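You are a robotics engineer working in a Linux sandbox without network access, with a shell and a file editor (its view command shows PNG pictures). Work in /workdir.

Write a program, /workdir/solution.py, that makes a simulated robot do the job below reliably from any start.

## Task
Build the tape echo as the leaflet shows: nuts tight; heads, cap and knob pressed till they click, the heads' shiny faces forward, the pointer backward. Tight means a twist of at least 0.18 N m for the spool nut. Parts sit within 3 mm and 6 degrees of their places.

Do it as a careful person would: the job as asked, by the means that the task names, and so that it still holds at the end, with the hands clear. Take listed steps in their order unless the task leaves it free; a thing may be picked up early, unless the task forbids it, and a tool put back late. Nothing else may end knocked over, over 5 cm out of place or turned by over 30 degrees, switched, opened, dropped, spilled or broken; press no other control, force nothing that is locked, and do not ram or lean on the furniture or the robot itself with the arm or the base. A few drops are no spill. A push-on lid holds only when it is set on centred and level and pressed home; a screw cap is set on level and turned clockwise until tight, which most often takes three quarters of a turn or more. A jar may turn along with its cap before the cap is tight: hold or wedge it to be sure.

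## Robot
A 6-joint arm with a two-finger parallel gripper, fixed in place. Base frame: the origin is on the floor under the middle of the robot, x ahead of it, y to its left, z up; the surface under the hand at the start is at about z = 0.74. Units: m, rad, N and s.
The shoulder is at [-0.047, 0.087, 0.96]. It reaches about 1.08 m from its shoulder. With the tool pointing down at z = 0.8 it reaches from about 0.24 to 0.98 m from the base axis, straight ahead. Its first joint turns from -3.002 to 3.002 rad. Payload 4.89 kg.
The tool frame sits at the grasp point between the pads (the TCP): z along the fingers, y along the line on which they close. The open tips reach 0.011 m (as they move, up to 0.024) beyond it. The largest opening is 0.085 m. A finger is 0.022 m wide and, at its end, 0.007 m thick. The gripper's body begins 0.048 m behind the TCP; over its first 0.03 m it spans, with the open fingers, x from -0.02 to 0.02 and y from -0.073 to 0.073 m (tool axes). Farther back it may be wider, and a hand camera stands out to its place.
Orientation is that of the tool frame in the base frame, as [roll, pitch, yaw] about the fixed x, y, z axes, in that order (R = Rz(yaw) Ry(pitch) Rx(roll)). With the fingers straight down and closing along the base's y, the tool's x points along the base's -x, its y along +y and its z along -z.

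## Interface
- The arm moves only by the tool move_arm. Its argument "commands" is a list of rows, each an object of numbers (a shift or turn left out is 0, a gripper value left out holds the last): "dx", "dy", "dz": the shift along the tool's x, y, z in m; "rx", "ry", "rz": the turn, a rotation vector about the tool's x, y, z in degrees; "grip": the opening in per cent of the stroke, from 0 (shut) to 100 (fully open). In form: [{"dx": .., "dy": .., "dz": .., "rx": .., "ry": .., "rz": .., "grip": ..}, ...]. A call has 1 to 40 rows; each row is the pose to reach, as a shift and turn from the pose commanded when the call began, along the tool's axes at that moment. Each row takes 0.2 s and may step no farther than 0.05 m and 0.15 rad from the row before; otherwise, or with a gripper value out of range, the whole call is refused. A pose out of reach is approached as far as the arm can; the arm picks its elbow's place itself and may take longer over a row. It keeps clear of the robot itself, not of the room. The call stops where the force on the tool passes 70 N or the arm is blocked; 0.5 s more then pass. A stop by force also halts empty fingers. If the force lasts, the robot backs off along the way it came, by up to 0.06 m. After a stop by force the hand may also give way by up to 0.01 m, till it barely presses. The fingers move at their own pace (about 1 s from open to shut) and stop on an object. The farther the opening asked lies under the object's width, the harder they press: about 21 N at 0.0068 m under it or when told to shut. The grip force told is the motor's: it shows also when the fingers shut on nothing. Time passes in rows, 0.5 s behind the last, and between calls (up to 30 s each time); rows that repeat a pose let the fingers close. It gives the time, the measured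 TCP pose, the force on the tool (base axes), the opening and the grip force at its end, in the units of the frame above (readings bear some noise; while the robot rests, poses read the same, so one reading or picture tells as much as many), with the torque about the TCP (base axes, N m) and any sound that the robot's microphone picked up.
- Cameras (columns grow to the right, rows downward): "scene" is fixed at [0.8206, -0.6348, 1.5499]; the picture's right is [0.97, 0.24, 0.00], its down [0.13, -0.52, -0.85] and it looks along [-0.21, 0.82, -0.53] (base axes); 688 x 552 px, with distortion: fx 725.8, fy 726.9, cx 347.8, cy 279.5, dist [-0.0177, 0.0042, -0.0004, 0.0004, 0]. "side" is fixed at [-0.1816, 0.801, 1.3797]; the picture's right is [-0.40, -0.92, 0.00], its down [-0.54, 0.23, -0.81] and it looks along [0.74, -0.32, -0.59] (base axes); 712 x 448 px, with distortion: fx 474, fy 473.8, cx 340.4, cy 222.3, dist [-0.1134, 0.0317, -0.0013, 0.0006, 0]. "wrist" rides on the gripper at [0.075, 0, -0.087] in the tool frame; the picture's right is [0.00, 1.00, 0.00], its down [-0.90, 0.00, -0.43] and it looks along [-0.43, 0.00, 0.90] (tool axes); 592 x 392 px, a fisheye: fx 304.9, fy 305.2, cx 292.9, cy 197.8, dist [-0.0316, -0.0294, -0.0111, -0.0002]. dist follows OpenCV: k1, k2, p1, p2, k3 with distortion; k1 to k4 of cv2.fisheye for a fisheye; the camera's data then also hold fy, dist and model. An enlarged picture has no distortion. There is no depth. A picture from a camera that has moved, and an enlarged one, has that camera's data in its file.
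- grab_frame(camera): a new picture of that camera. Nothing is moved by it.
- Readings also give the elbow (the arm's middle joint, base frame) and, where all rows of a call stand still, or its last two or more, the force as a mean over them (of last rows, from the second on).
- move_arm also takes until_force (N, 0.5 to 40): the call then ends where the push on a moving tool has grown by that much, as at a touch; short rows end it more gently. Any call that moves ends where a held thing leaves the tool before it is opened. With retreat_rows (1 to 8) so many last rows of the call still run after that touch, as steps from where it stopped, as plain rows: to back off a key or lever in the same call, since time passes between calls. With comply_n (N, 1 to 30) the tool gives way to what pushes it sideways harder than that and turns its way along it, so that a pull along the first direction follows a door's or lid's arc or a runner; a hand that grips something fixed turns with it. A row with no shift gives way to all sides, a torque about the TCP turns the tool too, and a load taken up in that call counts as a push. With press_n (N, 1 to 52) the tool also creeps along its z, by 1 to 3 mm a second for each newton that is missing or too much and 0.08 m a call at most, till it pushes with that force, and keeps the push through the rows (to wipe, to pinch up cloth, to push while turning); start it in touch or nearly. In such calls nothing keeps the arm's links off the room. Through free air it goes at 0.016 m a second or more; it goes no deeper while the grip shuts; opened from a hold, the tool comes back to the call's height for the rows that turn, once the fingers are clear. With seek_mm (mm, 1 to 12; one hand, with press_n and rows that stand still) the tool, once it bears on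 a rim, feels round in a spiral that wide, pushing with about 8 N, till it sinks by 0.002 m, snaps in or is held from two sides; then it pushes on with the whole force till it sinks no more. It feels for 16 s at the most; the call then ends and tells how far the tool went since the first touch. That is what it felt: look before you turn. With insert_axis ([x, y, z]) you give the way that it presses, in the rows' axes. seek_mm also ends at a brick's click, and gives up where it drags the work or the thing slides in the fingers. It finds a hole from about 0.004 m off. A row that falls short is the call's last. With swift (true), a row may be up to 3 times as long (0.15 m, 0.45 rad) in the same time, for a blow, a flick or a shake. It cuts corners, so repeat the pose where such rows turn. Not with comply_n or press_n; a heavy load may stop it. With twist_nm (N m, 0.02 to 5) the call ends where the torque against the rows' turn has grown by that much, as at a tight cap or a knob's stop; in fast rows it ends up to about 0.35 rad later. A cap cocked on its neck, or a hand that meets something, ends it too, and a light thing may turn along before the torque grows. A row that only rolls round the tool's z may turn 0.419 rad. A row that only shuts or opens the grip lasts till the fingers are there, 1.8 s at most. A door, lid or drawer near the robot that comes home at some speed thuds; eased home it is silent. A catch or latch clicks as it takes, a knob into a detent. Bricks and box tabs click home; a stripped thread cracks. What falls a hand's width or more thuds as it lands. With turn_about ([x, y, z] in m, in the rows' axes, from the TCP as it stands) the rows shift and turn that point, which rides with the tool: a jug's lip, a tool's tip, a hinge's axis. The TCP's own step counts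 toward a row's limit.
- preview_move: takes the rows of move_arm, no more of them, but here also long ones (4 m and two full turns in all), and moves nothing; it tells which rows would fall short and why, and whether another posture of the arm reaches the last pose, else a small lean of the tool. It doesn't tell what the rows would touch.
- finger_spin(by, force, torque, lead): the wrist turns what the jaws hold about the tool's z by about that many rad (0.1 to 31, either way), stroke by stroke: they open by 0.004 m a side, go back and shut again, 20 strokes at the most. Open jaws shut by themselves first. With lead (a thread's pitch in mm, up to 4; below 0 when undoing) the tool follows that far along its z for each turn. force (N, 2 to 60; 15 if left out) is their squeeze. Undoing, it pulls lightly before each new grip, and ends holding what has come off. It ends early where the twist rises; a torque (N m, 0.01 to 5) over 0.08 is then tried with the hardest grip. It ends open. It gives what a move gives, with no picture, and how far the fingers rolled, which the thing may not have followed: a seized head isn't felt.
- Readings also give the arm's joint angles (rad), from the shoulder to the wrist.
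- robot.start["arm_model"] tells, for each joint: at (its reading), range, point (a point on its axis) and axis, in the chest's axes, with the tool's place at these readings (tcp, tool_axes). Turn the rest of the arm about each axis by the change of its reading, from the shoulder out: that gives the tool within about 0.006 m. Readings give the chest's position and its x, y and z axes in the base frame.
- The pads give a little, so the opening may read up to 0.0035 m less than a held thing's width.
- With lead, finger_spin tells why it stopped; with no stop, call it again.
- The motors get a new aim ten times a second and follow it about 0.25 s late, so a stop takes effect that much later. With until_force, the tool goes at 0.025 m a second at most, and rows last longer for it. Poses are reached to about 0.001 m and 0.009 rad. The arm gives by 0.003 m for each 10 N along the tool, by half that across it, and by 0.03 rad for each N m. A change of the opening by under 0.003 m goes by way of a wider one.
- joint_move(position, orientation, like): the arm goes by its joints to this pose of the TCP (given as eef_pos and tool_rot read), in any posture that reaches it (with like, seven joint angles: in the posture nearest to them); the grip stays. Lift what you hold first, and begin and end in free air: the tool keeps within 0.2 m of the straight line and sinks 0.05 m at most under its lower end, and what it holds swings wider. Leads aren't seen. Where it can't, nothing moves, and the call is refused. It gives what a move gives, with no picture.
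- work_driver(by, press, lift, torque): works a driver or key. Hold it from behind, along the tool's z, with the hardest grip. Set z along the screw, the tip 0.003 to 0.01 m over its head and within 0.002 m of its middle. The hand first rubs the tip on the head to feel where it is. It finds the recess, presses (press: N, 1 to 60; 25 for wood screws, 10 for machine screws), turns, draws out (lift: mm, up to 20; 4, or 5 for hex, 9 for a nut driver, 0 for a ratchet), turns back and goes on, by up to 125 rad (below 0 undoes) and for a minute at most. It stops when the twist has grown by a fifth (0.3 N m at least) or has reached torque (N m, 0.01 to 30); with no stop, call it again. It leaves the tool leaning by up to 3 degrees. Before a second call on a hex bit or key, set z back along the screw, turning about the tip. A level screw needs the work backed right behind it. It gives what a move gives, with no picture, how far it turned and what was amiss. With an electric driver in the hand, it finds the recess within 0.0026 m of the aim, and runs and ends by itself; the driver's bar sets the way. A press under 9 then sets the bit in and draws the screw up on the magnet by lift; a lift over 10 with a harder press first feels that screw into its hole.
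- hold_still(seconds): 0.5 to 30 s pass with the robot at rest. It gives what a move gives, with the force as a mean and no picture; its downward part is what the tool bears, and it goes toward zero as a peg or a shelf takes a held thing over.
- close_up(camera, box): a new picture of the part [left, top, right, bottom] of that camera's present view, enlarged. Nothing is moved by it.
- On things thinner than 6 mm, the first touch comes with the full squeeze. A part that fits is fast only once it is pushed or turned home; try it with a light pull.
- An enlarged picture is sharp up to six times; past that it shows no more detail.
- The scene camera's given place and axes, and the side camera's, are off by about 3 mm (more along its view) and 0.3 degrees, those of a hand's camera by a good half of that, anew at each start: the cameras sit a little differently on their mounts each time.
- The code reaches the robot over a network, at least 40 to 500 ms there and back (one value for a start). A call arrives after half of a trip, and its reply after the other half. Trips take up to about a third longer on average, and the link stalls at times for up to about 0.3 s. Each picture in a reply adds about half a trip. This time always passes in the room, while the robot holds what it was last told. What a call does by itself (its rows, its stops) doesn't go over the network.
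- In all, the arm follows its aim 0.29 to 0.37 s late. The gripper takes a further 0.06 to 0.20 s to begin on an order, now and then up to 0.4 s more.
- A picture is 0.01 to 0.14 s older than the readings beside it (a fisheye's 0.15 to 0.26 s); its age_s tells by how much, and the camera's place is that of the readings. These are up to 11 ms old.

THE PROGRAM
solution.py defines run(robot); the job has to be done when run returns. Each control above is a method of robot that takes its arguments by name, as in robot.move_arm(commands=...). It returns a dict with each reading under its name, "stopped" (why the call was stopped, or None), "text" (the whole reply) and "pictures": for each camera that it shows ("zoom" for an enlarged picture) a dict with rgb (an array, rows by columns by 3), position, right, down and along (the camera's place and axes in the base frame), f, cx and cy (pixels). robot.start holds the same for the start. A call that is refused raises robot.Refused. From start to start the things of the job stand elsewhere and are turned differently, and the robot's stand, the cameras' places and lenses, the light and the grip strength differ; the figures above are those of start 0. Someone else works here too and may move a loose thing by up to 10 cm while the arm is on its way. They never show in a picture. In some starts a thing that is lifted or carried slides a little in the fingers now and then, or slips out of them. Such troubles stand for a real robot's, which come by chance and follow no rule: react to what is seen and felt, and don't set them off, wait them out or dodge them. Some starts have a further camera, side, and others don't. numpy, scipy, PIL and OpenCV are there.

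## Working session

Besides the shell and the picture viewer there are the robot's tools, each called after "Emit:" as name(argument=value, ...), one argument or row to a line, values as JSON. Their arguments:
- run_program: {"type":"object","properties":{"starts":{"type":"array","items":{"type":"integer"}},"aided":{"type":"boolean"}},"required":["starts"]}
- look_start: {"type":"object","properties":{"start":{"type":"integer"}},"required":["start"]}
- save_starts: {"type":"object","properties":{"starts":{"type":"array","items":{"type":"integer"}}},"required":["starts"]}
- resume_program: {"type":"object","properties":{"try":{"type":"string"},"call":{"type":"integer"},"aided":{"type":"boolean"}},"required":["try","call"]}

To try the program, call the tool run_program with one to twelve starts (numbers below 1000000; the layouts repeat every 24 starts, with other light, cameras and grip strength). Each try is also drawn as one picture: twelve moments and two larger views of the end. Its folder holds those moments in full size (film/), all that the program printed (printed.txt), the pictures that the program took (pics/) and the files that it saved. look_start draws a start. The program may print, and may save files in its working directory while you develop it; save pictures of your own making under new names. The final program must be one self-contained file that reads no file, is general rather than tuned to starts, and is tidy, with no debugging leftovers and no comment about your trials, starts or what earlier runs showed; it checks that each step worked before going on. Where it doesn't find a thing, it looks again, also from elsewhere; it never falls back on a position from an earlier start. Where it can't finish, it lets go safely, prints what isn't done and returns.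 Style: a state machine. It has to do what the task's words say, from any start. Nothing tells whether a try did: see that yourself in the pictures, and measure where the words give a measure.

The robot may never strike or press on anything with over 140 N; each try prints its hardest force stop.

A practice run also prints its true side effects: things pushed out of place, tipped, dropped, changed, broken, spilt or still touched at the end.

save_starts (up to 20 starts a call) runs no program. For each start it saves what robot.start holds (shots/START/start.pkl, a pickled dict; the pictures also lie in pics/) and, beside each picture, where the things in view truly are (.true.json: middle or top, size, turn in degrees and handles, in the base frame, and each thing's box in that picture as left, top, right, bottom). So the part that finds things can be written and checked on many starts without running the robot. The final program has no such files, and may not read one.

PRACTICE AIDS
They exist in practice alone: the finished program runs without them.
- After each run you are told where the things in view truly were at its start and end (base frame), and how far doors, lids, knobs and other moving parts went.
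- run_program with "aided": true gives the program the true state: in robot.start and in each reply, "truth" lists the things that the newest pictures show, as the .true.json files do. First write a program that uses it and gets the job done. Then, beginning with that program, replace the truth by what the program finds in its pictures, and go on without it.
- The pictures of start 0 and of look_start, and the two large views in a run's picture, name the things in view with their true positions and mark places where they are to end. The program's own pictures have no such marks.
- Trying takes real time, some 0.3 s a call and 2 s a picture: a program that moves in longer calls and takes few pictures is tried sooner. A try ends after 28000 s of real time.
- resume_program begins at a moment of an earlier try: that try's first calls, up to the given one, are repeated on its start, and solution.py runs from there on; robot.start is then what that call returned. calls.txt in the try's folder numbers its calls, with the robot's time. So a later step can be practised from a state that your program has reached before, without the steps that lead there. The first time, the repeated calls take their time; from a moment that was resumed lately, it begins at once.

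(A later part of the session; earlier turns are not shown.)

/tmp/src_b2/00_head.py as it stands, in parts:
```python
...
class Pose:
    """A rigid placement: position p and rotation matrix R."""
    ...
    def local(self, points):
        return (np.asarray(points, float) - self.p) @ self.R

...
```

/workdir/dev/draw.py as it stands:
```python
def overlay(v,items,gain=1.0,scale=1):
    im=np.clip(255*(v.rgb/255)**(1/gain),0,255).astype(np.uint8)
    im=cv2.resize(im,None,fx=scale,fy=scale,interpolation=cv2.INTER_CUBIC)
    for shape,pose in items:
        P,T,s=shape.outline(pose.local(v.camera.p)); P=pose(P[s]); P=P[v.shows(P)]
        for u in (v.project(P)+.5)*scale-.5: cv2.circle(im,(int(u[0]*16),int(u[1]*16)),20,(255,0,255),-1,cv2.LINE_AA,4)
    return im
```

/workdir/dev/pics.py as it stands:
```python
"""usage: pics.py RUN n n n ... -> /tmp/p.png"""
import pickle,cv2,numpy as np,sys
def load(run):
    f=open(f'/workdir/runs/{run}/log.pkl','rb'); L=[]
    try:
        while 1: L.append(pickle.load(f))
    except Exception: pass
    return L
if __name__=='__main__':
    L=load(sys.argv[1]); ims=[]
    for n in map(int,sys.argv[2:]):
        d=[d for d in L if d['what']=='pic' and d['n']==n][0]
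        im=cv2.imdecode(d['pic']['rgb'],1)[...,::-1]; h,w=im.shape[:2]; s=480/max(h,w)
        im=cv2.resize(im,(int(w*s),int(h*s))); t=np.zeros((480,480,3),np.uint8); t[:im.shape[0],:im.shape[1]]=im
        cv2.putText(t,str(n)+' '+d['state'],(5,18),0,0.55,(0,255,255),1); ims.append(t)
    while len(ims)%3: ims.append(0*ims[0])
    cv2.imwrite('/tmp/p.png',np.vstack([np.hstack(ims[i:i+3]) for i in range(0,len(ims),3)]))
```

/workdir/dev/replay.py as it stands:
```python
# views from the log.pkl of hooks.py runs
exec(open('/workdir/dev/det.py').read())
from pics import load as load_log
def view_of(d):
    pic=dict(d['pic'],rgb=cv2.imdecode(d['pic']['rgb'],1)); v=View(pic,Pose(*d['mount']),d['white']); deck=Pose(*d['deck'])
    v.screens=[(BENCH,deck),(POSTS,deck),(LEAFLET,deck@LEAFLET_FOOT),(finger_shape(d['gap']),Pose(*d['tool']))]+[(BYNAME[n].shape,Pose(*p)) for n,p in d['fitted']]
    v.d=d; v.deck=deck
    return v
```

```bash
cd /workdir; python3 dev/pics.py 023_start42 48 49 50 52 53 54; awk '/^CARRY head cover/{f=1} f' runs/023_start42/log.txt | sed -n '1,8p;38,75p' | cut -c1-250
```

```text
CARRY head cover [real 630 s, robot 302 s]
    305.2 move_ comma=14 -> [-139.8, -30.6, 81.5] F [0.9, -0.2, 0.0] Tz -0.05 gap 0.0 g 30.3 q6 -1.57 stopped in row 10: the held thing left the tool; the commanded pose is now the measured one
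RECOVER head cover [real 633 s, robot 305 s]
    306.7 move_ comma=2 -> [-144.7, -30.7, 81.3] F [0.09, -0.29, 0.01] Tz -0.02 gap 0.0 g 30.9 q6 -1.57 
    308.6 move_ comma=1 -> [-144.7, -30.7, 81.3] F [0.22, 0.1, 0.02] Tz 0.0 gap 37.9 g 0.2 q6 -1.57 
CHOOSE head cover [real 636 s, robot 309 s]
SEARCH head cover [real 636 s, robot 309 s]
    312.5 move_ comma=9 -> [-142.8, -31.2, 200.6] F [-0.1, 0.04, 0.2] Tz 0.04 gap 85.1 g 0.1 q6 -0.83 
   fresh FLAT head cover sc 0.37 w 0.320 at [-323.7, -87.6, -35.9] tilt 180.0 yaw -157.5
    389.7 move_ comma=1 -> [-354.4, -100.8, 25.3] F [0.2, -0.5, -0.2] Tz -0.01 gap 46.1 g 0.0 q6 1.61 
    393.4 move_ comma=13 until=7 -> [-334.6, -92.4, -20.9] F [0.1, -1.1, 0.3] Tz 0.0 gap 46.1 g 0.0 q6 1.58 
    395.1 move_ comma=1 -> [-334.6, -92.4, -20.9] F [-0.09, -0.1, -0.16] Tz 0.03 gap 34.0 g 37.8 q6 1.58 
    397.5 move_ comma=6 -> [-334.2, -92.8, 28.0] F [0.6, -0.6, 0.0] Tz -0.03 gap 34.0 g 38.2 q6 1.58 
SET_DOWN head cover [real 798 s, robot 398 s]
    403.2 move_ comma=22 -> [-260.5, -190.4, 36.0] F [0.23, 0.17, -0.67] Tz 0.0 gap 34.0 g 37.8 q6 0.41 
    picture 53
   in_hand FLAT head cover sc 0.40 w 0.338 at [-270.3, -200.2, 21.9] tilt 94.7 yaw -135.7
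     change [-0.8, 0.0, 0.4] [-0.0, 0.3, 0.0]
    409.7 move_ comma=14 until=5 -> [-259.7, -190.9, 11.5] F [-0.2, 0.1, 1.4] Tz 0.01 gap 34.0 g 37.7 q6 0.41 stopped in row 14: the force on the tool changed by as much as was asked; the commanded pose now lies on the r
    411.4 move_ comma=1 -> [-259.7, -190.9, 11.5] F [0.14, -0.06, 0.35] Tz 0.02 gap 45.6 g 0.1 q6 0.41 
    413.7 move_ comma=6 -> [-228.5, -159.5, 35.3] F [0.9, -0.1, -0.8] Tz 0.01 gap 45.6 g 0.1 q6 0.38 
INSPECT head cover [real 816 s, robot 414 s]
    420.5 move_ comma=25 -> [-275.9, -190.1, 105.8] F [0.04, -0.18, -0.1] Tz 0.0 gap 85.3 g 0.0 q6 -0.35 
    picture 54
   recognise FLAT head cover sc 0.50 w 0.440 at [-306.4, -236.4, -47.9] tilt 180.0 yaw 44.6
   recognise FLAT head cover sc 0.29 w 0.254 at [-306.3, -237.3, -45.0] tilt 90.0 yaw -134.9
    426.2 move_ comma=17 -> [-259.2, -189.2, 106.6] F [0.14, -0.16, 0.05] Tz 0.03 gap 85.3 g 0.1 q6 -2.43 
    picture 55
   recognise FLAT head cover sc 0.45 w 0.395 at [-306.4, -236.3, -47.9] tilt 180.0 yaw 44.6
   recognise LODG head cover sc 0.19 w 0.142 at [-300.2, -233.6, -23.2] tilt 76.2 yaw 46.6
    440.8 move_ comma=34 -> [-284.8, -200.9, 105.6] F [-0.04, -0.25, 0.19] Tz 0.02 gap 85.3 g 0.0 q6 2.05 
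    picture 56
   recognise FLAT head cover sc 0.41 w 0.360 at [-305.2, -235.0, -48.0] tilt 180.0 yaw 44.8
   recognise FLAT head cover sc 0.11 w 0.103 at [-311.1, -232.5, -47.9] tilt 0.0 yaw 45.0
    picture 57
PICK head cover [real 890 s, robot 441 s]
   grasp direct False askew False tool tilt 20 tip [-1.3, -0.0, 20.5] width 34.0 open 46.0 goal [-313.0, -242.7, -33.0]
    454.9 move_ comma=10 -> [-325.6, -255.0, 12.4] F [-0.16, 0.21, -0.03] Tz 0.03 gap 46.3 g 0.1 q6 1.22 
    picture 58
   fresh FLAT head cover sc 0.40 w 0.346 at [-305.3, -235.3, -48.1] tilt 180.0 yaw 45.0
    457.0 move_ comma=1 -> [-324.6, -253.6, 13.4] F [-0.8, 0.3, 0.4] Tz 0.03 gap 46.3 g 0.1 q6 1.22 
    460.5 move_ comma=12 until=7 -> [-312.6, -241.1, -31.9] F [-0.3, 0.4, -0.4] Tz 0.0 gap 46.3 g 0.1 q6 1.19 
    462.4 move_ comma=1 -> [-312.6, -241.1, -31.8] F [-0.01, -0.15, 0.31] Tz 0.01 gap 33.9 g 38.0 q6 1.19 
    464.8 move_ comma=6 -> [-311.8, -240.2, 17.3] F [-0.5, 0.7, -0.2] Tz -0.01 gap 33.9 g 38.3 q6 1.18 
SET_DOWN head cover [real 902 s, robot 465 s]
    470.0 move_ comma=20 -> [-286.5, -214.5, 33.1] F [0.2, 0.17, -0.56] Tz 0.03 gap 33.9 g 37.4 q6 0.69 
```

View /tmp/p.png

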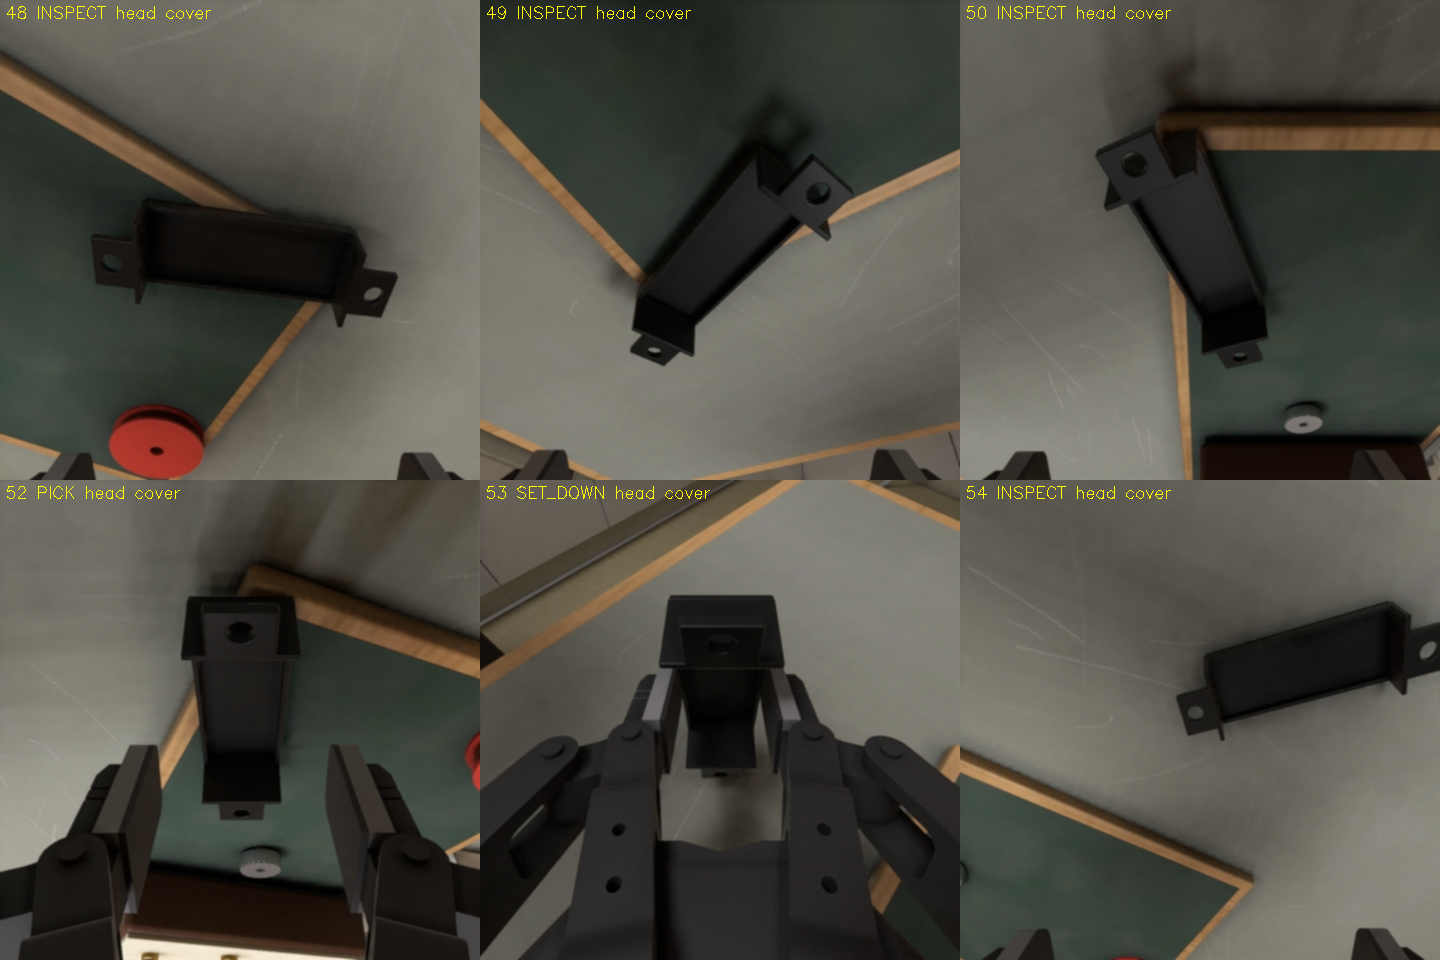

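```bash
cd /workdir; awk '/^CARRY capstan/{f=1} f' runs/023_start43/log.txt | grep -v "move_" | cut -c1-150 | head -110;  awk '/^CARRY capstan/{f=1} f' runs/023_start43/log.txt | head -5 | cut -c1-200
```

```text
CARRY capstan sleeve [real 1056 s, robot 530 s]
RECOVER capstan sleeve [real 1059 s, robot 533 s]
CHOOSE capstan sleeve [real 1061 s, robot 535 s]
SEARCH capstan sleeve [real 1061 s, robot 535 s]
    picture 76
    picture 77
    picture 78
    picture 79
    picture 80
    picture 81
   found FLAT spool nut sc 0.33 w 0.214 at [200.8, 106.6, -37.0] tilt 90.0 yaw 114.0
    picture 82
    picture 83
    picture 84
    picture 85
   stray LODG capstan sleeve sc 0.34 w 0.155 at [320.5, 233.1, -55.5] tilt 80.4 yaw 51.0
INSPECT capstan sleeve [real 1133 s, robot 577 s]
    picture 86
CHOOSE capstan sleeve [real 1140 s, robot 577 s]
SEARCH capstan sleeve [real 1140 s, robot 577 s]
    picture 87
    picture 88
    picture 89
    picture 90
    picture 91
    picture 92
    picture 93
    picture 94
    picture 95
    picture 96
    picture 97
    picture 98
    picture 99
    picture 100
   stray LODG capstan sleeve sc 0.25 w 0.122 at [498.1, 239.1, -64.4] tilt 39.3 yaw 41.1
INSPECT capstan sleeve [real 1273 s, robot 642 s]
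    picture 101
CHOOSE capstan sleeve [real 1286 s, robot 642 s]
SEARCH capstan sleeve [real 1286 s, robot 642 s]
    picture 102
    picture 103
    picture 104
    picture 105
    picture 106
    picture 107
    picture 108
    picture 109
    picture 110
    picture 111
    picture 112
    picture 113
   stray LODG capstan sleeve sc 0.35 w 0.162 at [589.4, 0.7, -56.3] tilt 75.8 yaw 179.7
INSPECT capstan sleeve [real 1397 s, robot 724 s]
    picture 114
   recognise FLAT capstan sleeve sc 0.13 w 0.074 at [588.3, -8.6, -54.0] tilt 90.0 yaw -84.7
    picture 115
   found FLAT pinch roller sc 0.63 w 0.378 at [586.3, 164.2, -46.5] tilt 90.0 yaw -11.7
CHOOSE capstan sleeve [real 1414 s, robot 744 s]
SEARCH capstan sleeve [real 1414 s, robot 744 s]
    picture 116
    picture 117
   found FLAT capstan sleeve sc 0.37 w 0.195 at [366.1, -99.3, -42.0] tilt 90.0 yaw -94.7
   stray FLAT capstan sleeve sc 0.25 w 0.133 at [590.7, -159.6, -54.0] tilt 90.0 yaw -87.6
   stray FLAT capstan sleeve sc 0.26 w 0.141 at [589.5, -101.8, -54.0] tilt 90.0 yaw 175.1
   stray LODG capstan sleeve sc 0.33 w 0.150 at [590.7, -39.2, -58.3] tilt 90.9 yaw 90.1
INSPECT capstan sleeve [real 1453 s, robot 753 s]
    picture 118
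   recognise FLAT capstan sleeve sc 0.28 w 0.158 at [359.2, -100.8, -42.0] tilt 90.0 yaw -89.6
    picture 119
   recognise LODG capstan sleeve sc 0.19 w 0.086 at [369.9, -95.6, -47.4] tilt 89.7 yaw -178.5
   recognise FLAT capstan sleeve sc 0.08 w 0.045 at [375.7, -95.4, -42.0] tilt 90.0 yaw 87.1
    picture 120
    picture 121
CHOOSE capstan sleeve [real 1489 s, robot 798 s]
SEARCH capstan sleeve [real 1489 s, robot 798 s]
INSPECT capstan sleeve [real 1489 s, robot 798 s]
    picture 122
   recognise FLAT capstan sleeve sc 0.12 w 0.068 at [587.1, -160.5, -54.0] tilt 90.0 yaw -77.9
    picture 123
CHOOSE capstan sleeve [real 1497 s, robot 804 s]
SEARCH capstan sleeve [real 1497 s, robot 804 s]
INSPECT capstan sleeve [real 1497 s, robot 804 s]
    picture 124
   recognise FLAT capstan sleeve sc 0.14 w 0.079 at [587.6, -101.1, -54.0] tilt 90.0 yaw -80.2
    picture 125
   found FLAT capstan sleeve sc 0.36 w 0.195 at [588.0, -176.5, -54.0] tilt 90.0 yaw 87.7
CHOOSE capstan sleeve [real 1503 s, robot 807 s]
INSPECT capstan sleeve [real 1503 s, robot 807 s]
    picture 126
   recognise FLAT capstan sleeve sc 0.08 w 0.044 at [586.8, -181.1, -54.0] tilt 90.0 yaw 97.1
    picture 127
CHOOSE capstan sleeve [real 1509 s, robot 810 s]
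SEARCH capstan sleeve [real 1509 s, robot 810 s]
INSPECT capstan sleeve [real 1509 s, robot 810 s]
    picture 128
   recognise FLAT capstan sleeve sc 0.15 w 0.083 at [588.4, -37.9, -54.0] tilt 90.0 yaw -97.8
    picture 129
   found FLAT capstan sleeve sc 0.37 w 0.202 at [588.2, -99.1, -54.0] tilt 90.0 yaw -85.1
   found FLAT roller cap sc 0.33 w 0.177 at [586.4, 48.6, -53.0] tilt 90.0 yaw 173.4
CHOOSE capstan sleeve [real 1515 s, robot 813 s]
INSPECT capstan sleeve [real 1515 s, robot 813 s]
    picture 130
   recognise FLAT capstan sleeve sc 0.13 w 0.073 at [587.1, -100.6, -54.0] tilt 90.0 yaw -56.1
    picture 131
CHOOSE capstan sleeve [real 1522 s, robot 816 s]
SEARCH capstan sleeve [real 1522 s, robot 816 s]
    picture 132
    picture 133
   found FLAT capstan sleeve sc 0.63 w 0.342 at [588.2, 80.8, -54.0] tilt 90.0 yaw -84.7
   stray FLAT capstan sleeve sc 0.27 w 0.147 at [583.6, 215.4, -54.0] tilt 90.0 yaw -21.4
CARRY capstan sleeve [real 1056 s, robot 530 s]
    532.9 move_ comma=13 -> [109.7, -26.9, 71.1] F [-0.9, 3.0, 0.0] Tz 0.0 gap 0.0 g 24.3 q6 0.07 stopped in row 11: the held thing left the tool; the commanded pose is now the measured one
RECOVER capstan sleeve [real 1059 s, robot 533 s]
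    534.0 move_ comma=2 -> [114.1, -27.2, 71.8] F [0.29, -0.02, -0.13] Tz -0.03 gap 0.0 g 23.4 q6 0.07 
    535.3 move_ comma=1 -> [114.1, -27.2, 71.8] F [0.07, -0.12, -0.01] Tz 0.02 gap 20.0 g 0.1 q6 0.07 
```

```bash
cd /workdir; python3 dev/pics.py 023_start43 76 77 78 79 80 81; python3 - <<'E'
exec(open('/workdir/dev/replay.py').read())
L=load_log('023_start43')
for d in L:
    if d['what']=='pic' and d['n'] in (76,78,80):
        deck=Pose(*d['deck']); print(d['n'],(deck.local(d['point'])*1000).round(), (deck.local([0.732,0.372,0.773])*1000).round(), [(n,(deck.local(p[0])*1000).round().tolist()) for n,p in d['loose']])
E
```

```text
76 [114. -28.   0.] [235. -55. -28.] [('full spool', [-299.0, 158.0, -62.0]), ('empty spool', [218.0, -47.0, -50.0]), ('pinch roller', [425.0, -50.0, -62.0]), ('speed knob', [269.0, 32.0, -50.0]), ('spool nut', [253.0, 164.0, -62.0]), ('spool nut', [-223.0, 12.0, -50.0]), ('roller cap', [116.0, -132.0, -62.0])]
78 [60.  0.  0.] [235. -55. -28.] [('full spool', [-299.0, 158.0, -62.0]), ('empty spool', [218.0, -47.0, -50.0]), ('pinch roller', [425.0, -50.0, -62.0]), ('speed knob', [269.0, 32.0, -50.0]), ('spool nut', [253.0, 164.0, -62.0]), ('spool nut', [-223.0, 12.0, -50.0]), ('roller cap', [116.0, -132.0, -62.0])]
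80 [210. -40. -50.] [235. -55. -28.] [('full spool', [-299.0, 158.0, -62.0]), ('empty spool', [218.0, -47.0, -50.0]), ('pinch roller', [425.0, -50.0, -62.0]), ('speed knob', [269.0, 32.0, -50.0]), ('spool nut', [253.0, 164.0, -62.0]), ('spool nut', [-223.0, 12.0, -50.0]), ('roller cap', [116.0, -132.0, -62.0])]
```

View /tmp/p.png

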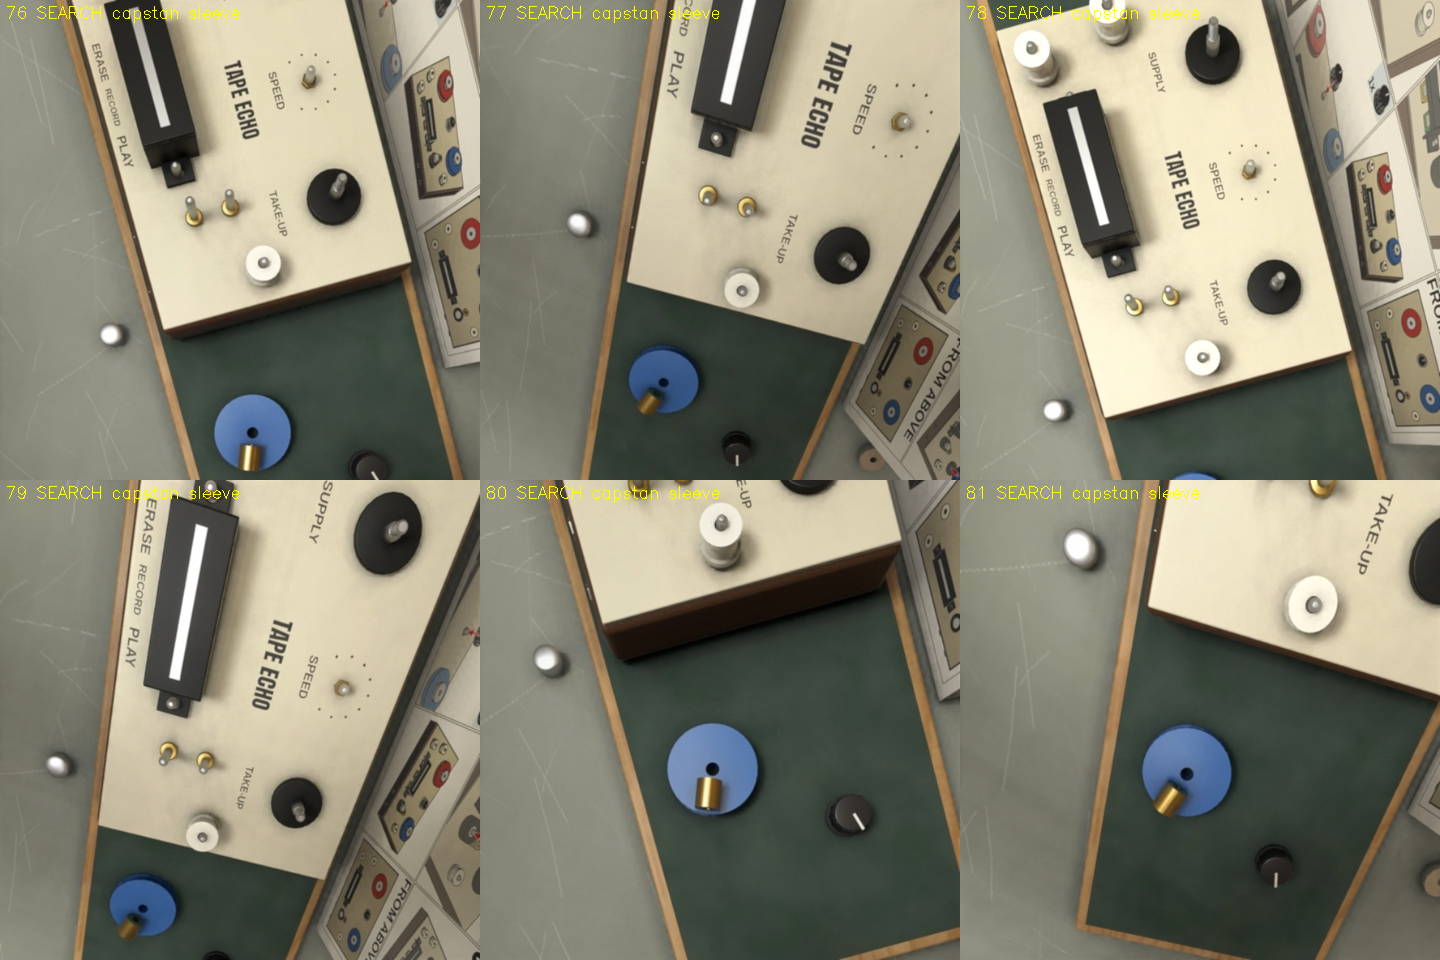

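```bash
cd /workdir; cat dev/exp.py; cat dev/drops.py; python3 dev/drops.py 021 | cut -c1-200; grep -l "head cover" runs/*/log.txt | while read f; do grep -H "recognise.*head cover.*tilt \(9\|8\|18\)[0-9]\.[0-9]" $f | head -2 | cut -c1-190; done | tail -30
```

```text
# ======== practice-only: let parts go on the way, to exercise the recovery
def prepare(job,robot):
    rng=np.random.default_rng(int(abs(robot.start['eef_pos'][0])*1e5+robot.start['pictures']['wrist']['f']*100)%100000)
    plan={i:int(rng.random()<0.4) for i in range(15)}; plan[9]=2; plan[14]=2; plan[12+rng.integers(2)]=1
    carry,let_go,search_plan=job.carry,job.let_go,job.search_plan
    def dropping():
        i=SEATS.index(job.seat); w=job.world
        if plan[i]>0 and job.hold is not None:
            plan[i]-=1; n=400
            a,b=job.arm.pose.p,w.deck(job.seat.place.p); p=a+(b-a)*rng.uniform(.35,1.0)+rng.normal(0,.008,(n,3)); p[:,2]=w.deck.p[2]+rng.uniform(.07,.085,n)
            R=attitude(rng.uniform(0,6.28,n),-rng.uniform(20,60,n)*DEG)
            ok=w.clearance(p,R,job.balls(),job.part)>.008
            if job.travel(Pose(p[k],R[k]) for k in np.flatnonzero(ok)) is not None:
                say('   LETTING FALL',job.seat.kind.name,mm(w.deck.local(job.arm.pose.p)))
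                job.arm.grip(job.arm.gap+.02); job.arm.follow([],rest=3); job.arm.grip(0); raise Halted
        return carry()
    def skipping():
        if job.holding() or not job.todo or job.seat is not job.todo[0]: return let_go()
        say('   GIVEUP',job.seat.name); print('GIVEUP',job.seat.name); job.unreviewed.remove(job.seat); job.todo.pop(0); job.unsearched=None; job.visits[job.seat,State.LET_GO]=0
        return State.CHOOSE
    job.carry,job.let_go=dropping,skipping
    job.search_plan=lambda:itertools.islice(search_plan(),22)
import sys,re; sys.path.insert(0,'/workdir/dev')
from pics import load
import numpy as np
for run in sys.argv[1:]:
    L={d['n']:d for d in load(run) if d['what']=='pic'}; lines=open(f'/workdir/runs/{run}/log.txt').read().split('\n')
    for i,l in enumerate(lines):
        m=re.match(r'\s+LETTING FALL (.*) \[',l); 
        if 'left the tool' in l:
            m=re.match(r'\w+ (.*) \[real',[x for x in lines[:i] if re.match('[A-Z]',x)][-1])
        if not m: continue
        name=m.group(1); n0=max([int(x.split()[1]) for x in lines[:i] if x.startswith('    picture')])
        before=[t['centre'] for k in range(1,n0+1) for t in L[k]['truth'] if t['name']==name]
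        for n in range(n0+1,n0+30):
            if n not in L: break
            T=[t for t in L[n]['truth'] if t['name']==name and min(np.linalg.norm(np.array(before)-t['centre'],axis=1))>.002]
            if T:
                p,R=L[n]['deck']; print(run,'line',i+1,'REAL' if 'left' in l else '',name,'pic',n,((np.array(T[0]['centre'])-p)@R*1000).round().tolist(),'tilt',T[0]['tilt']); break
runs/017_start9/log.txt:   recognise head cover sc 0.19 w 0.170 at [-265.0, -16.6, -33.0] tilt 90.0 yaw 172.7 | err [-4.3, -11.1, 2.1] true tilt 0 yaw 0
runs/017_start9/log.txt:   recognise head cover sc 0.13 w 0.120 at [-275.0, -0.8, -35.9] tilt 180.0 yaw -174.3 | err [-0.2, 7.1, -0.8] true tilt 0 yaw 0
runs/020_start23/log.txt:   recognise head cover sc 0.30 w 0.272 at [-304.9, 50.9, -35.9] tilt 180.0 yaw 145.3 | err [-5.6, -1.2, -0.1] true tilt 0 yaw -34
runs/020_start23/log.txt:   recognise head cover sc 0.17 w 0.152 at [-301.1, 56.1, -33.0] tilt 90.0 yaw -34.8 | err [0.8, -0.1, 2.8] true tilt 0 yaw -34
runs/020_start5/log.txt:   recognise head cover sc 0.16 w 0.139 at [-270.1, -18.2, -33.0] tilt 90.0 yaw 164.5 | err [-8.0, -9.0, 2.5] true tilt 0 yaw 0
runs/020_start5/log.txt:   recognise head cover sc 0.17 w 0.152 at [-270.2, -2.0, -35.9] tilt 180.0 yaw -173.5 | err [3.4, 2.4, -0.4] true tilt 0 yaw 0
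runs/021_start1/log.txt:   recognise head cover sc 0.18 w 0.161 at [-271.0, -6.1, -35.9] tilt 180.0 yaw 175.7 | err [-0.4, -0.3, 0.1] true tilt 0 yaw 0
runs/021_start1/log.txt:   recognise head cover sc 0.10 w 0.086 at [-264.3, 6.4, -33.0] tilt 90.0 yaw 9.1 | err [13.2, 3.7, 3.0] true tilt 0 yaw 0
runs/022_start25/log.txt:   recognise FLAT head cover sc 0.30 w 0.278 at [-270.4, -3.1, -35.9] tilt 180.0 yaw -179.6
runs/022_start28/log.txt:   recognise FLAT head cover sc 0.13 w 0.116 at [-277.7, -6.5, -35.9] tilt 180.0 yaw 177.4
runs/022_start29/log.txt:   recognise FLAT head cover sc 0.18 w 0.160 at [-268.1, -16.1, -33.0] tilt 90.0 yaw 173.0
runs/022_start30/log.txt:   recognise FLAT head cover sc 0.20 w 0.181 at [-207.1, -202.8, -45.0] tilt 90.0 yaw 29.1
runs/022_start31/log.txt:   recognise FLAT head cover sc 0.18 w 0.162 at [-270.1, -16.9, -33.0] tilt 90.0 yaw -178.1
runs/023_start33/log.txt:   recognise FLAT head cover sc 0.19 w 0.169 at [-266.4, -13.8, -33.0] tilt 90.0 yaw 174.2
runs/023_start33/log.txt:   recognise FLAT head cover sc 0.17 w 0.154 at [-270.6, 2.5, -35.9] tilt 180.0 yaw -171.6
runs/023_start40/log.txt:   recognise FLAT head cover sc 0.29 w 0.260 at [-301.2, -37.0, -33.0] tilt 90.0 yaw -90.4
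runs/023_start42/log.txt:   recognise FLAT head cover sc 0.44 w 0.394 at [-324.7, -88.4, -35.9] tilt 180.0 yaw -157.7
runs/023_start42/log.txt:   recognise FLAT head cover sc 0.21 w 0.189 at [-320.9, -99.2, -33.0] tilt 90.0 yaw -175.7Traceback (most recent call last):
  File "/workdir/dev/drops.py", line 5, in <module>
    L={d['n']:d for d in load(run) if d['what']=='pic'}; lines=open(f'/workdir/runs/{run}/log.txt').read().split('\n')
                         ~~~~^^^^^
  File "/workdir/dev/pics.py", line 4, in load
    f=open(f'/workdir/runs/{run}/log.pkl','rb'); L=[]
FileNotFoundError: [Errno 2] No such file or directory: '/workdir/runs/021/log.pkl'
```

```bash
cd /workdir; cat dev/grab_test.py; cat dev/layouts.py; cat dev/det.py; cat dev/drop_test.py
```

```text
exec(open('/workdir/dev/layouts.py').read())
rng=np.random.default_rng(int(sys.argv[1])+int(os.environ.get('SEED',0))); t00=time.time(); tally=collections.Counter()
while time.time()-t00<float(os.environ.get('SECS',240)):
    n=rng.integers(24); w,q,start=layout(n); deck=w.deck
    for _ in range(6):
        i=rng.integers(15); seat=SEATS[i]; k=seat.kind; w.loose=[]; w.fitted=[Part(s.kind,deck@s.place) for s in SEATS[:i]]
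        gap=lambda pose:min(sh.distance(ps.local(pose(k.hull[::3])+.0015*UP)).min() for sh,ps in w.bodies())
        while 1:
            R=spin(rng.uniform(0,6.3))@k.rotations[Lie.FLAT][rng.integers(len(k.rotations[Lie.FLAT]))] if rng.random()<.6 else spin(rng.uniform(0,6.3))
            m=w.at(rng.uniform(-190,190),rng.uniform(-150,100),0); pose=Pose(m-R@k.shape.middle,R); h=pose(k.hull)
            pose=pose.moved(UP*(floor_under(deck,m)-h[:,2].min()))
            if gap(pose)>.001: break
        if rng.random()<.5:
            d=spin(rng.uniform(0,6.3))[:,0]*.002
            for _ in range(30):
                if gap(pose.moved(d))<.001 or floor_under(deck,pose(k.shape.middle)+3*d)!=floor_under(deck,m): break
                pose=pose.moved(d)
        part=Part(k,pose); w.loose=[part]; t0=time.time(); res='none'
        for askew in (False,True):
            g=next(grasps(w,part,seat,q,[],askew),None)
            if g: res='askew' if askew else 'square'; break
        tally[res]+=1
        if res!='square': print(res,n,k.name,(deck.local(part.middle())/MM).round().tolist(),'tilt %.0f yaw %.0f'%(pose.tilt()/DEG,heading(deck.R.T@R[:,2 if abs(R[2,2])<.5 else 0])/DEG),'%.0fs'%(time.time()-t0),(g.width,g.opening) if g else '',flush=True)
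print(tally)
exec(open('/workdir/dev/det.py').read())
DECKS=pickle.load(open('/workdir/dev/decks.pkl','rb'))
def layout(n):
    start=pickle.load(open(f'/workdir/shots/{n}/start.pkl','rb'))
    deck=Pose(DECKS[n][0],spin(DECKS[n][1])); T={}
    for f in glob.glob(f'/workdir/shots/{n}/pics/*.true.json'):
        for t in json.load(open(f))['things']: T.setdefault((t['name'],tuple(t['centre'])),t)
    parts=[]
    for t in T.values():
        if t['name'] not in BYNAME: continue
        k=BYNAME[t['name']]; c=np.array(t['centre']); R=spin(t['yaw']*DEG)
        if t['tilt']>60: R=R@turn([90*DEG,0,0])
        elif t['tilt']>2:
            best=1
            for a in np.arange(0,360,5)*DEG:
                R1=turn(t['tilt']*DEG*np.array([np.cos(a),np.sin(a),0]))@spin(t['yaw']*DEG)
                e=np.abs(footing(k,deck,Pose(c-R1@k.shape.middle,R1))[2]).sum()
                if e<best: best,R=e,R1
        pose=Pose(c-R@k.shape.middle,R); hull=pose(k.hull)
        pose=pose.moved(UP*(floor_under(deck,hull)-hull[:,2]).max()) if not 2<t['tilt']<60 else pose
        parts.append(Part(k,pose))
    kin=Kinematics(start); world=World(kin,deck); world.loose=parts
    q=kin.solve(np.array(start['eef_pos']),Rotation.from_euler('xyz',start['tool_rot']).as_matrix())
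    return world,q,start
import sys; sys.path.insert(0,'/workdir/dev')
from lib import *; load(globals()); exec(open('/workdir/dev/data.py').read()); exec(open('/workdir/dev/draw.py').read()); from mont import mont
KINDS=[ERASE,RECORD,PLAY,COVER,ROLLER,SLEEVE,PINCH,CAP,FULL_SPOOL,EMPTY_SPOOL,NUT,KNOB]
KIT=[s.kind for s in SEATS]
BYNAME={k.name:k for k in KINDS}
RUNS=sorted(glob.glob('/workdir/runs/014*')+glob.glob('/workdir/runs/015*'))
def setup(d):
    rec=load_run(d); deck=rec['deck']
    g=np.stack(np.meshgrid(np.arange(-120,121,8),np.arange(-80,81,8),0),-1).reshape(-1,3)*MM
    vs=[View(p,rec['mount']) for p in rec['pics'] if p['tag']=='deck']
    white=np.median(np.vstack([v.colours(deck(g))[v.shows(deck(g))] for v in vs]),0)
    for p in rec['pics']:
        v=p['view']=View(p,rec['mount'],white)
        v.screens=[(BENCH,deck),(LEAFLET,deck@LEAFLET_FOOT),(finger_shape(p['gap']),Pose(*p['tool']))]
    return rec
def err(f,t):
    tl=f.pose.tilt()/DEG
    if len(f.kind.same)>1 and f.kind.round: tl=min(tl,180-tl); tt=min(t['tilt'],180-t['tilt'])
    else: tt=t['tilt']
    y=0
    if not f.kind.round and not (f.kind is KNOB and t['tilt']>60):
        y=wrap(heading(f.pose.R[:,0])-t['yaw']*DEG)
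        if f.kind is COVER: y=wrap(2*y)/2
        if abs(f.pose.R[2,0])>0.9: y=0
    return norm(f.middle()-t['centre'])*1000,abs(tl-tt),abs(y/DEG)
# offline: first SEARCH views after each drop -> suspects of the sought kind
exec(open('/workdir/dev/replay.py').read())
import re
def cases(runs):
    for run in runs:
        L={d['n']:d for d in load_log(run) if d['what']=='pic'}; lines=open(f'/workdir/runs/{run}/log.txt').read().split('\n')
        for i,l in enumerate(lines):
            if 'LETTING FALL' not in l and 'left the tool' not in l: continue
            n0=max([int(x.split()[1]) for x in lines[:i] if x.startswith('    picture')]); 
            ns=[n for n in range(n0+1,n0+7) if n in L and L[n]['state'].startswith('SEARCH')][:2]
            if len(ns)==2: yield run,[L[n] for n in ns]
runs=os.environ.get('RUNS','021_start1 021_start19 021_start21 021_start15').split()
only=os.environ.get('ONLY','').split()
C=[c for c in cases(runs) if not only or '%s:%d'%(c[0][9:],c[1][0]['n']) in only]
for run,ds in C[int(sys.argv[1])::2]:
    views=[view_of(d) for d in ds]; d=ds[0]; deck=views[0].deck; kind=SEATS[d['seat']].kind
    known=[Part(BYNAME[n],Pose(*p)) for n,p in d['loose']+d['fitted']]
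    T=[t for x in ds for t in x['truth'] if t['name']==kind.name and not any(k.kind is kind and norm(k.middle()-t['centre'])<.006 for k in known)]
    t0=time.time(); F=find_strays(kind,views,deck,d["point"],known); B=bumps(views,deck,d["point"],kind.shape.radius,known)
    s='%s:%d %s truth %s %s | %.0fs'%(run[9:],d['n'],kind.name,(deck.local(T[0]['centre'])/MM).round().tolist() if T else None,T[0]['tilt'] if T else '',time.time()-t0)
    for p in F: s+=' | %s %.2f err %.0f tilt %.0f'%(p.lie.name[:4],p.score,norm(p.middle()-T[0]['centre'])/MM if T else -1,p.pose.tilt()/DEG)
    print(s,' B',['%.2f@%.0f'%(a,norm((b-T[0]['centre'])[:2])/MM) for a,b in B[:4]] if T else '',flush=True)
```

```bash
cd /workdir; python3 dev/drops.py 021_start1 021_start19 021_start21 021_start15 | cut -c1-200; python3 dev/pics.py 023_start42 54 55 56 57 58 59; cat dev/draw.py dev/lib.py
```

```text
021_start1 line 73  erase head pic 23 [-91.0, -120.0, -53.0] tilt 90
021_start1 line 577  record head pic 123 [-178.0, 2.0, -41.0] tilt 90
021_start1 line 618 REAL record head pic 130 [-176.0, 0.0, -41.0] tilt 90
021_start1 line 709  play head pic 146 [-6.0, -180.0, -51.0] tilt 90
021_start1 line 801  head cover pic 162 [-15.0, -76.0, 1.0] tilt 30
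021_start1 line 1052  capstan sleeve pic 227 [69.0, -46.0, 34.0] tilt 32
021_start19 line 73  erase head pic 23 [-43.0, -77.0, 9.0] tilt 90
021_start19 line 386  guide roller pic 75 [238.0, 53.0, -40.0] tilt 90
021_start19 line 534  roller cap pic 100 [119.0, -207.0, -53.0] tilt 87
021_start19 line 566  roller cap pic 105 [-42.0, -202.0, -53.0] tilt 90
021_start19 line 794  spool nut pic 143 [-19.0, 111.0, -44.0] tilt 106
021_start19 line 1123  speed knob pic 230 [215.0, -36.0, -37.0] tilt 96
021_start19 line 1182  speed knob pic 241 [36.0, 42.0, 9.0] tilt 0
021_start21 line 75  erase head pic 23 [-108.0, -35.0, 11.0] tilt 180
021_start21 line 164 REAL erase head pic 38 [-215.0, -41.0, -39.0] tilt 0
021_start21 line 324  play head pic 64 [-153.0, -183.0, -52.0] tilt 90
021_start21 line 486  guide roller pic 92 [112.0, -252.0, -51.0] tilt 90
021_start21 line 582  guide roller pic 108 [163.0, 13.0, -39.0] tilt 90
021_start21 line 719  capstan sleeve pic 131 [197.0, 85.0, -41.0] tilt 90
021_start21 line 843  roller cap pic 151 [24.0, -172.0, -54.0] tilt 0
021_start21 line 892  roller cap pic 160 [63.0, -74.0, 10.0] tilt 90
021_start21 line 994  full spool pic 178 [-156.0, -57.0, -21.0] tilt 90
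021_start21 line 1154  empty spool pic 230 [98.0, 35.0, 24.0] tilt 41
021_start21 line 1299  spool nut pic 246 [33.0, 105.0, -43.0] tilt 166
021_start21 line 1768 REAL speed knob pic 340 [3.0, -16.0, 14.0] tilt 96
021_start21 line 1796  speed knob pic 340 [3.0, -16.0, 14.0] tilt 96
021_start15 line 313  capstan sleeve pic 64 [102.0, -63.0, 8.0] tilt 90
021_start15 line 403  pinch roller pic 79 [164.0, -53.0, -42.0] tilt 180
021_start15 line 464  roller cap pic 89 [170.0, 43.0, -41.0] tilt 87
021_start15 line 521  roller cap pic 99 [114.0, 23.0, 7.0] tilt 0
021_start15 line 601  full spool pic 114 [-112.0, 46.0, 10.0] tilt 9
021_start15 line 682  empty spool pic 128 [171.0, 23.0, -44.0] tilt 0
021_start15 line 741  spool nut pic 138 [-179.0, 89.0, -44.0] tilt 180
021_start15 line 971  speed knob pic 165 [16.0, -5.0, 9.0] tilt 180
021_start15 line 1061  speed knob pic 182 [5.0, 6.0, 9.0] tilt 0
def overlay(v,items,gain=1.0,scale=1):
    im=np.clip(255*(v.rgb/255)**(1/gain),0,255).astype(np.uint8)
    im=cv2.resize(im,None,fx=scale,fy=scale,interpolation=cv2.INTER_CUBIC)
    for shape,pose in items:
        P,T,s=shape.outline(pose.local(v.camera.p)); P=pose(P[s]); P=P[v.shows(P)]
        for u in (v.project(P)+.5)*scale-.5: cv2.circle(im,(int(u[0]*16),int(u[1]*16)),20,(255,0,255),-1,cv2.LINE_AA,4)
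    return im
import glob,pickle,sys,time,json,os
def load(g,upto='99'):
    for f in sorted(glob.glob('/workdir/src/*.py')):
        if f.split('/')[-1][:2]<=upto: exec(compile(open(f).read(),f,'exec'),g)
    g['np'].set_printoptions(precision=4,suppress=True,linewidth=170)
```

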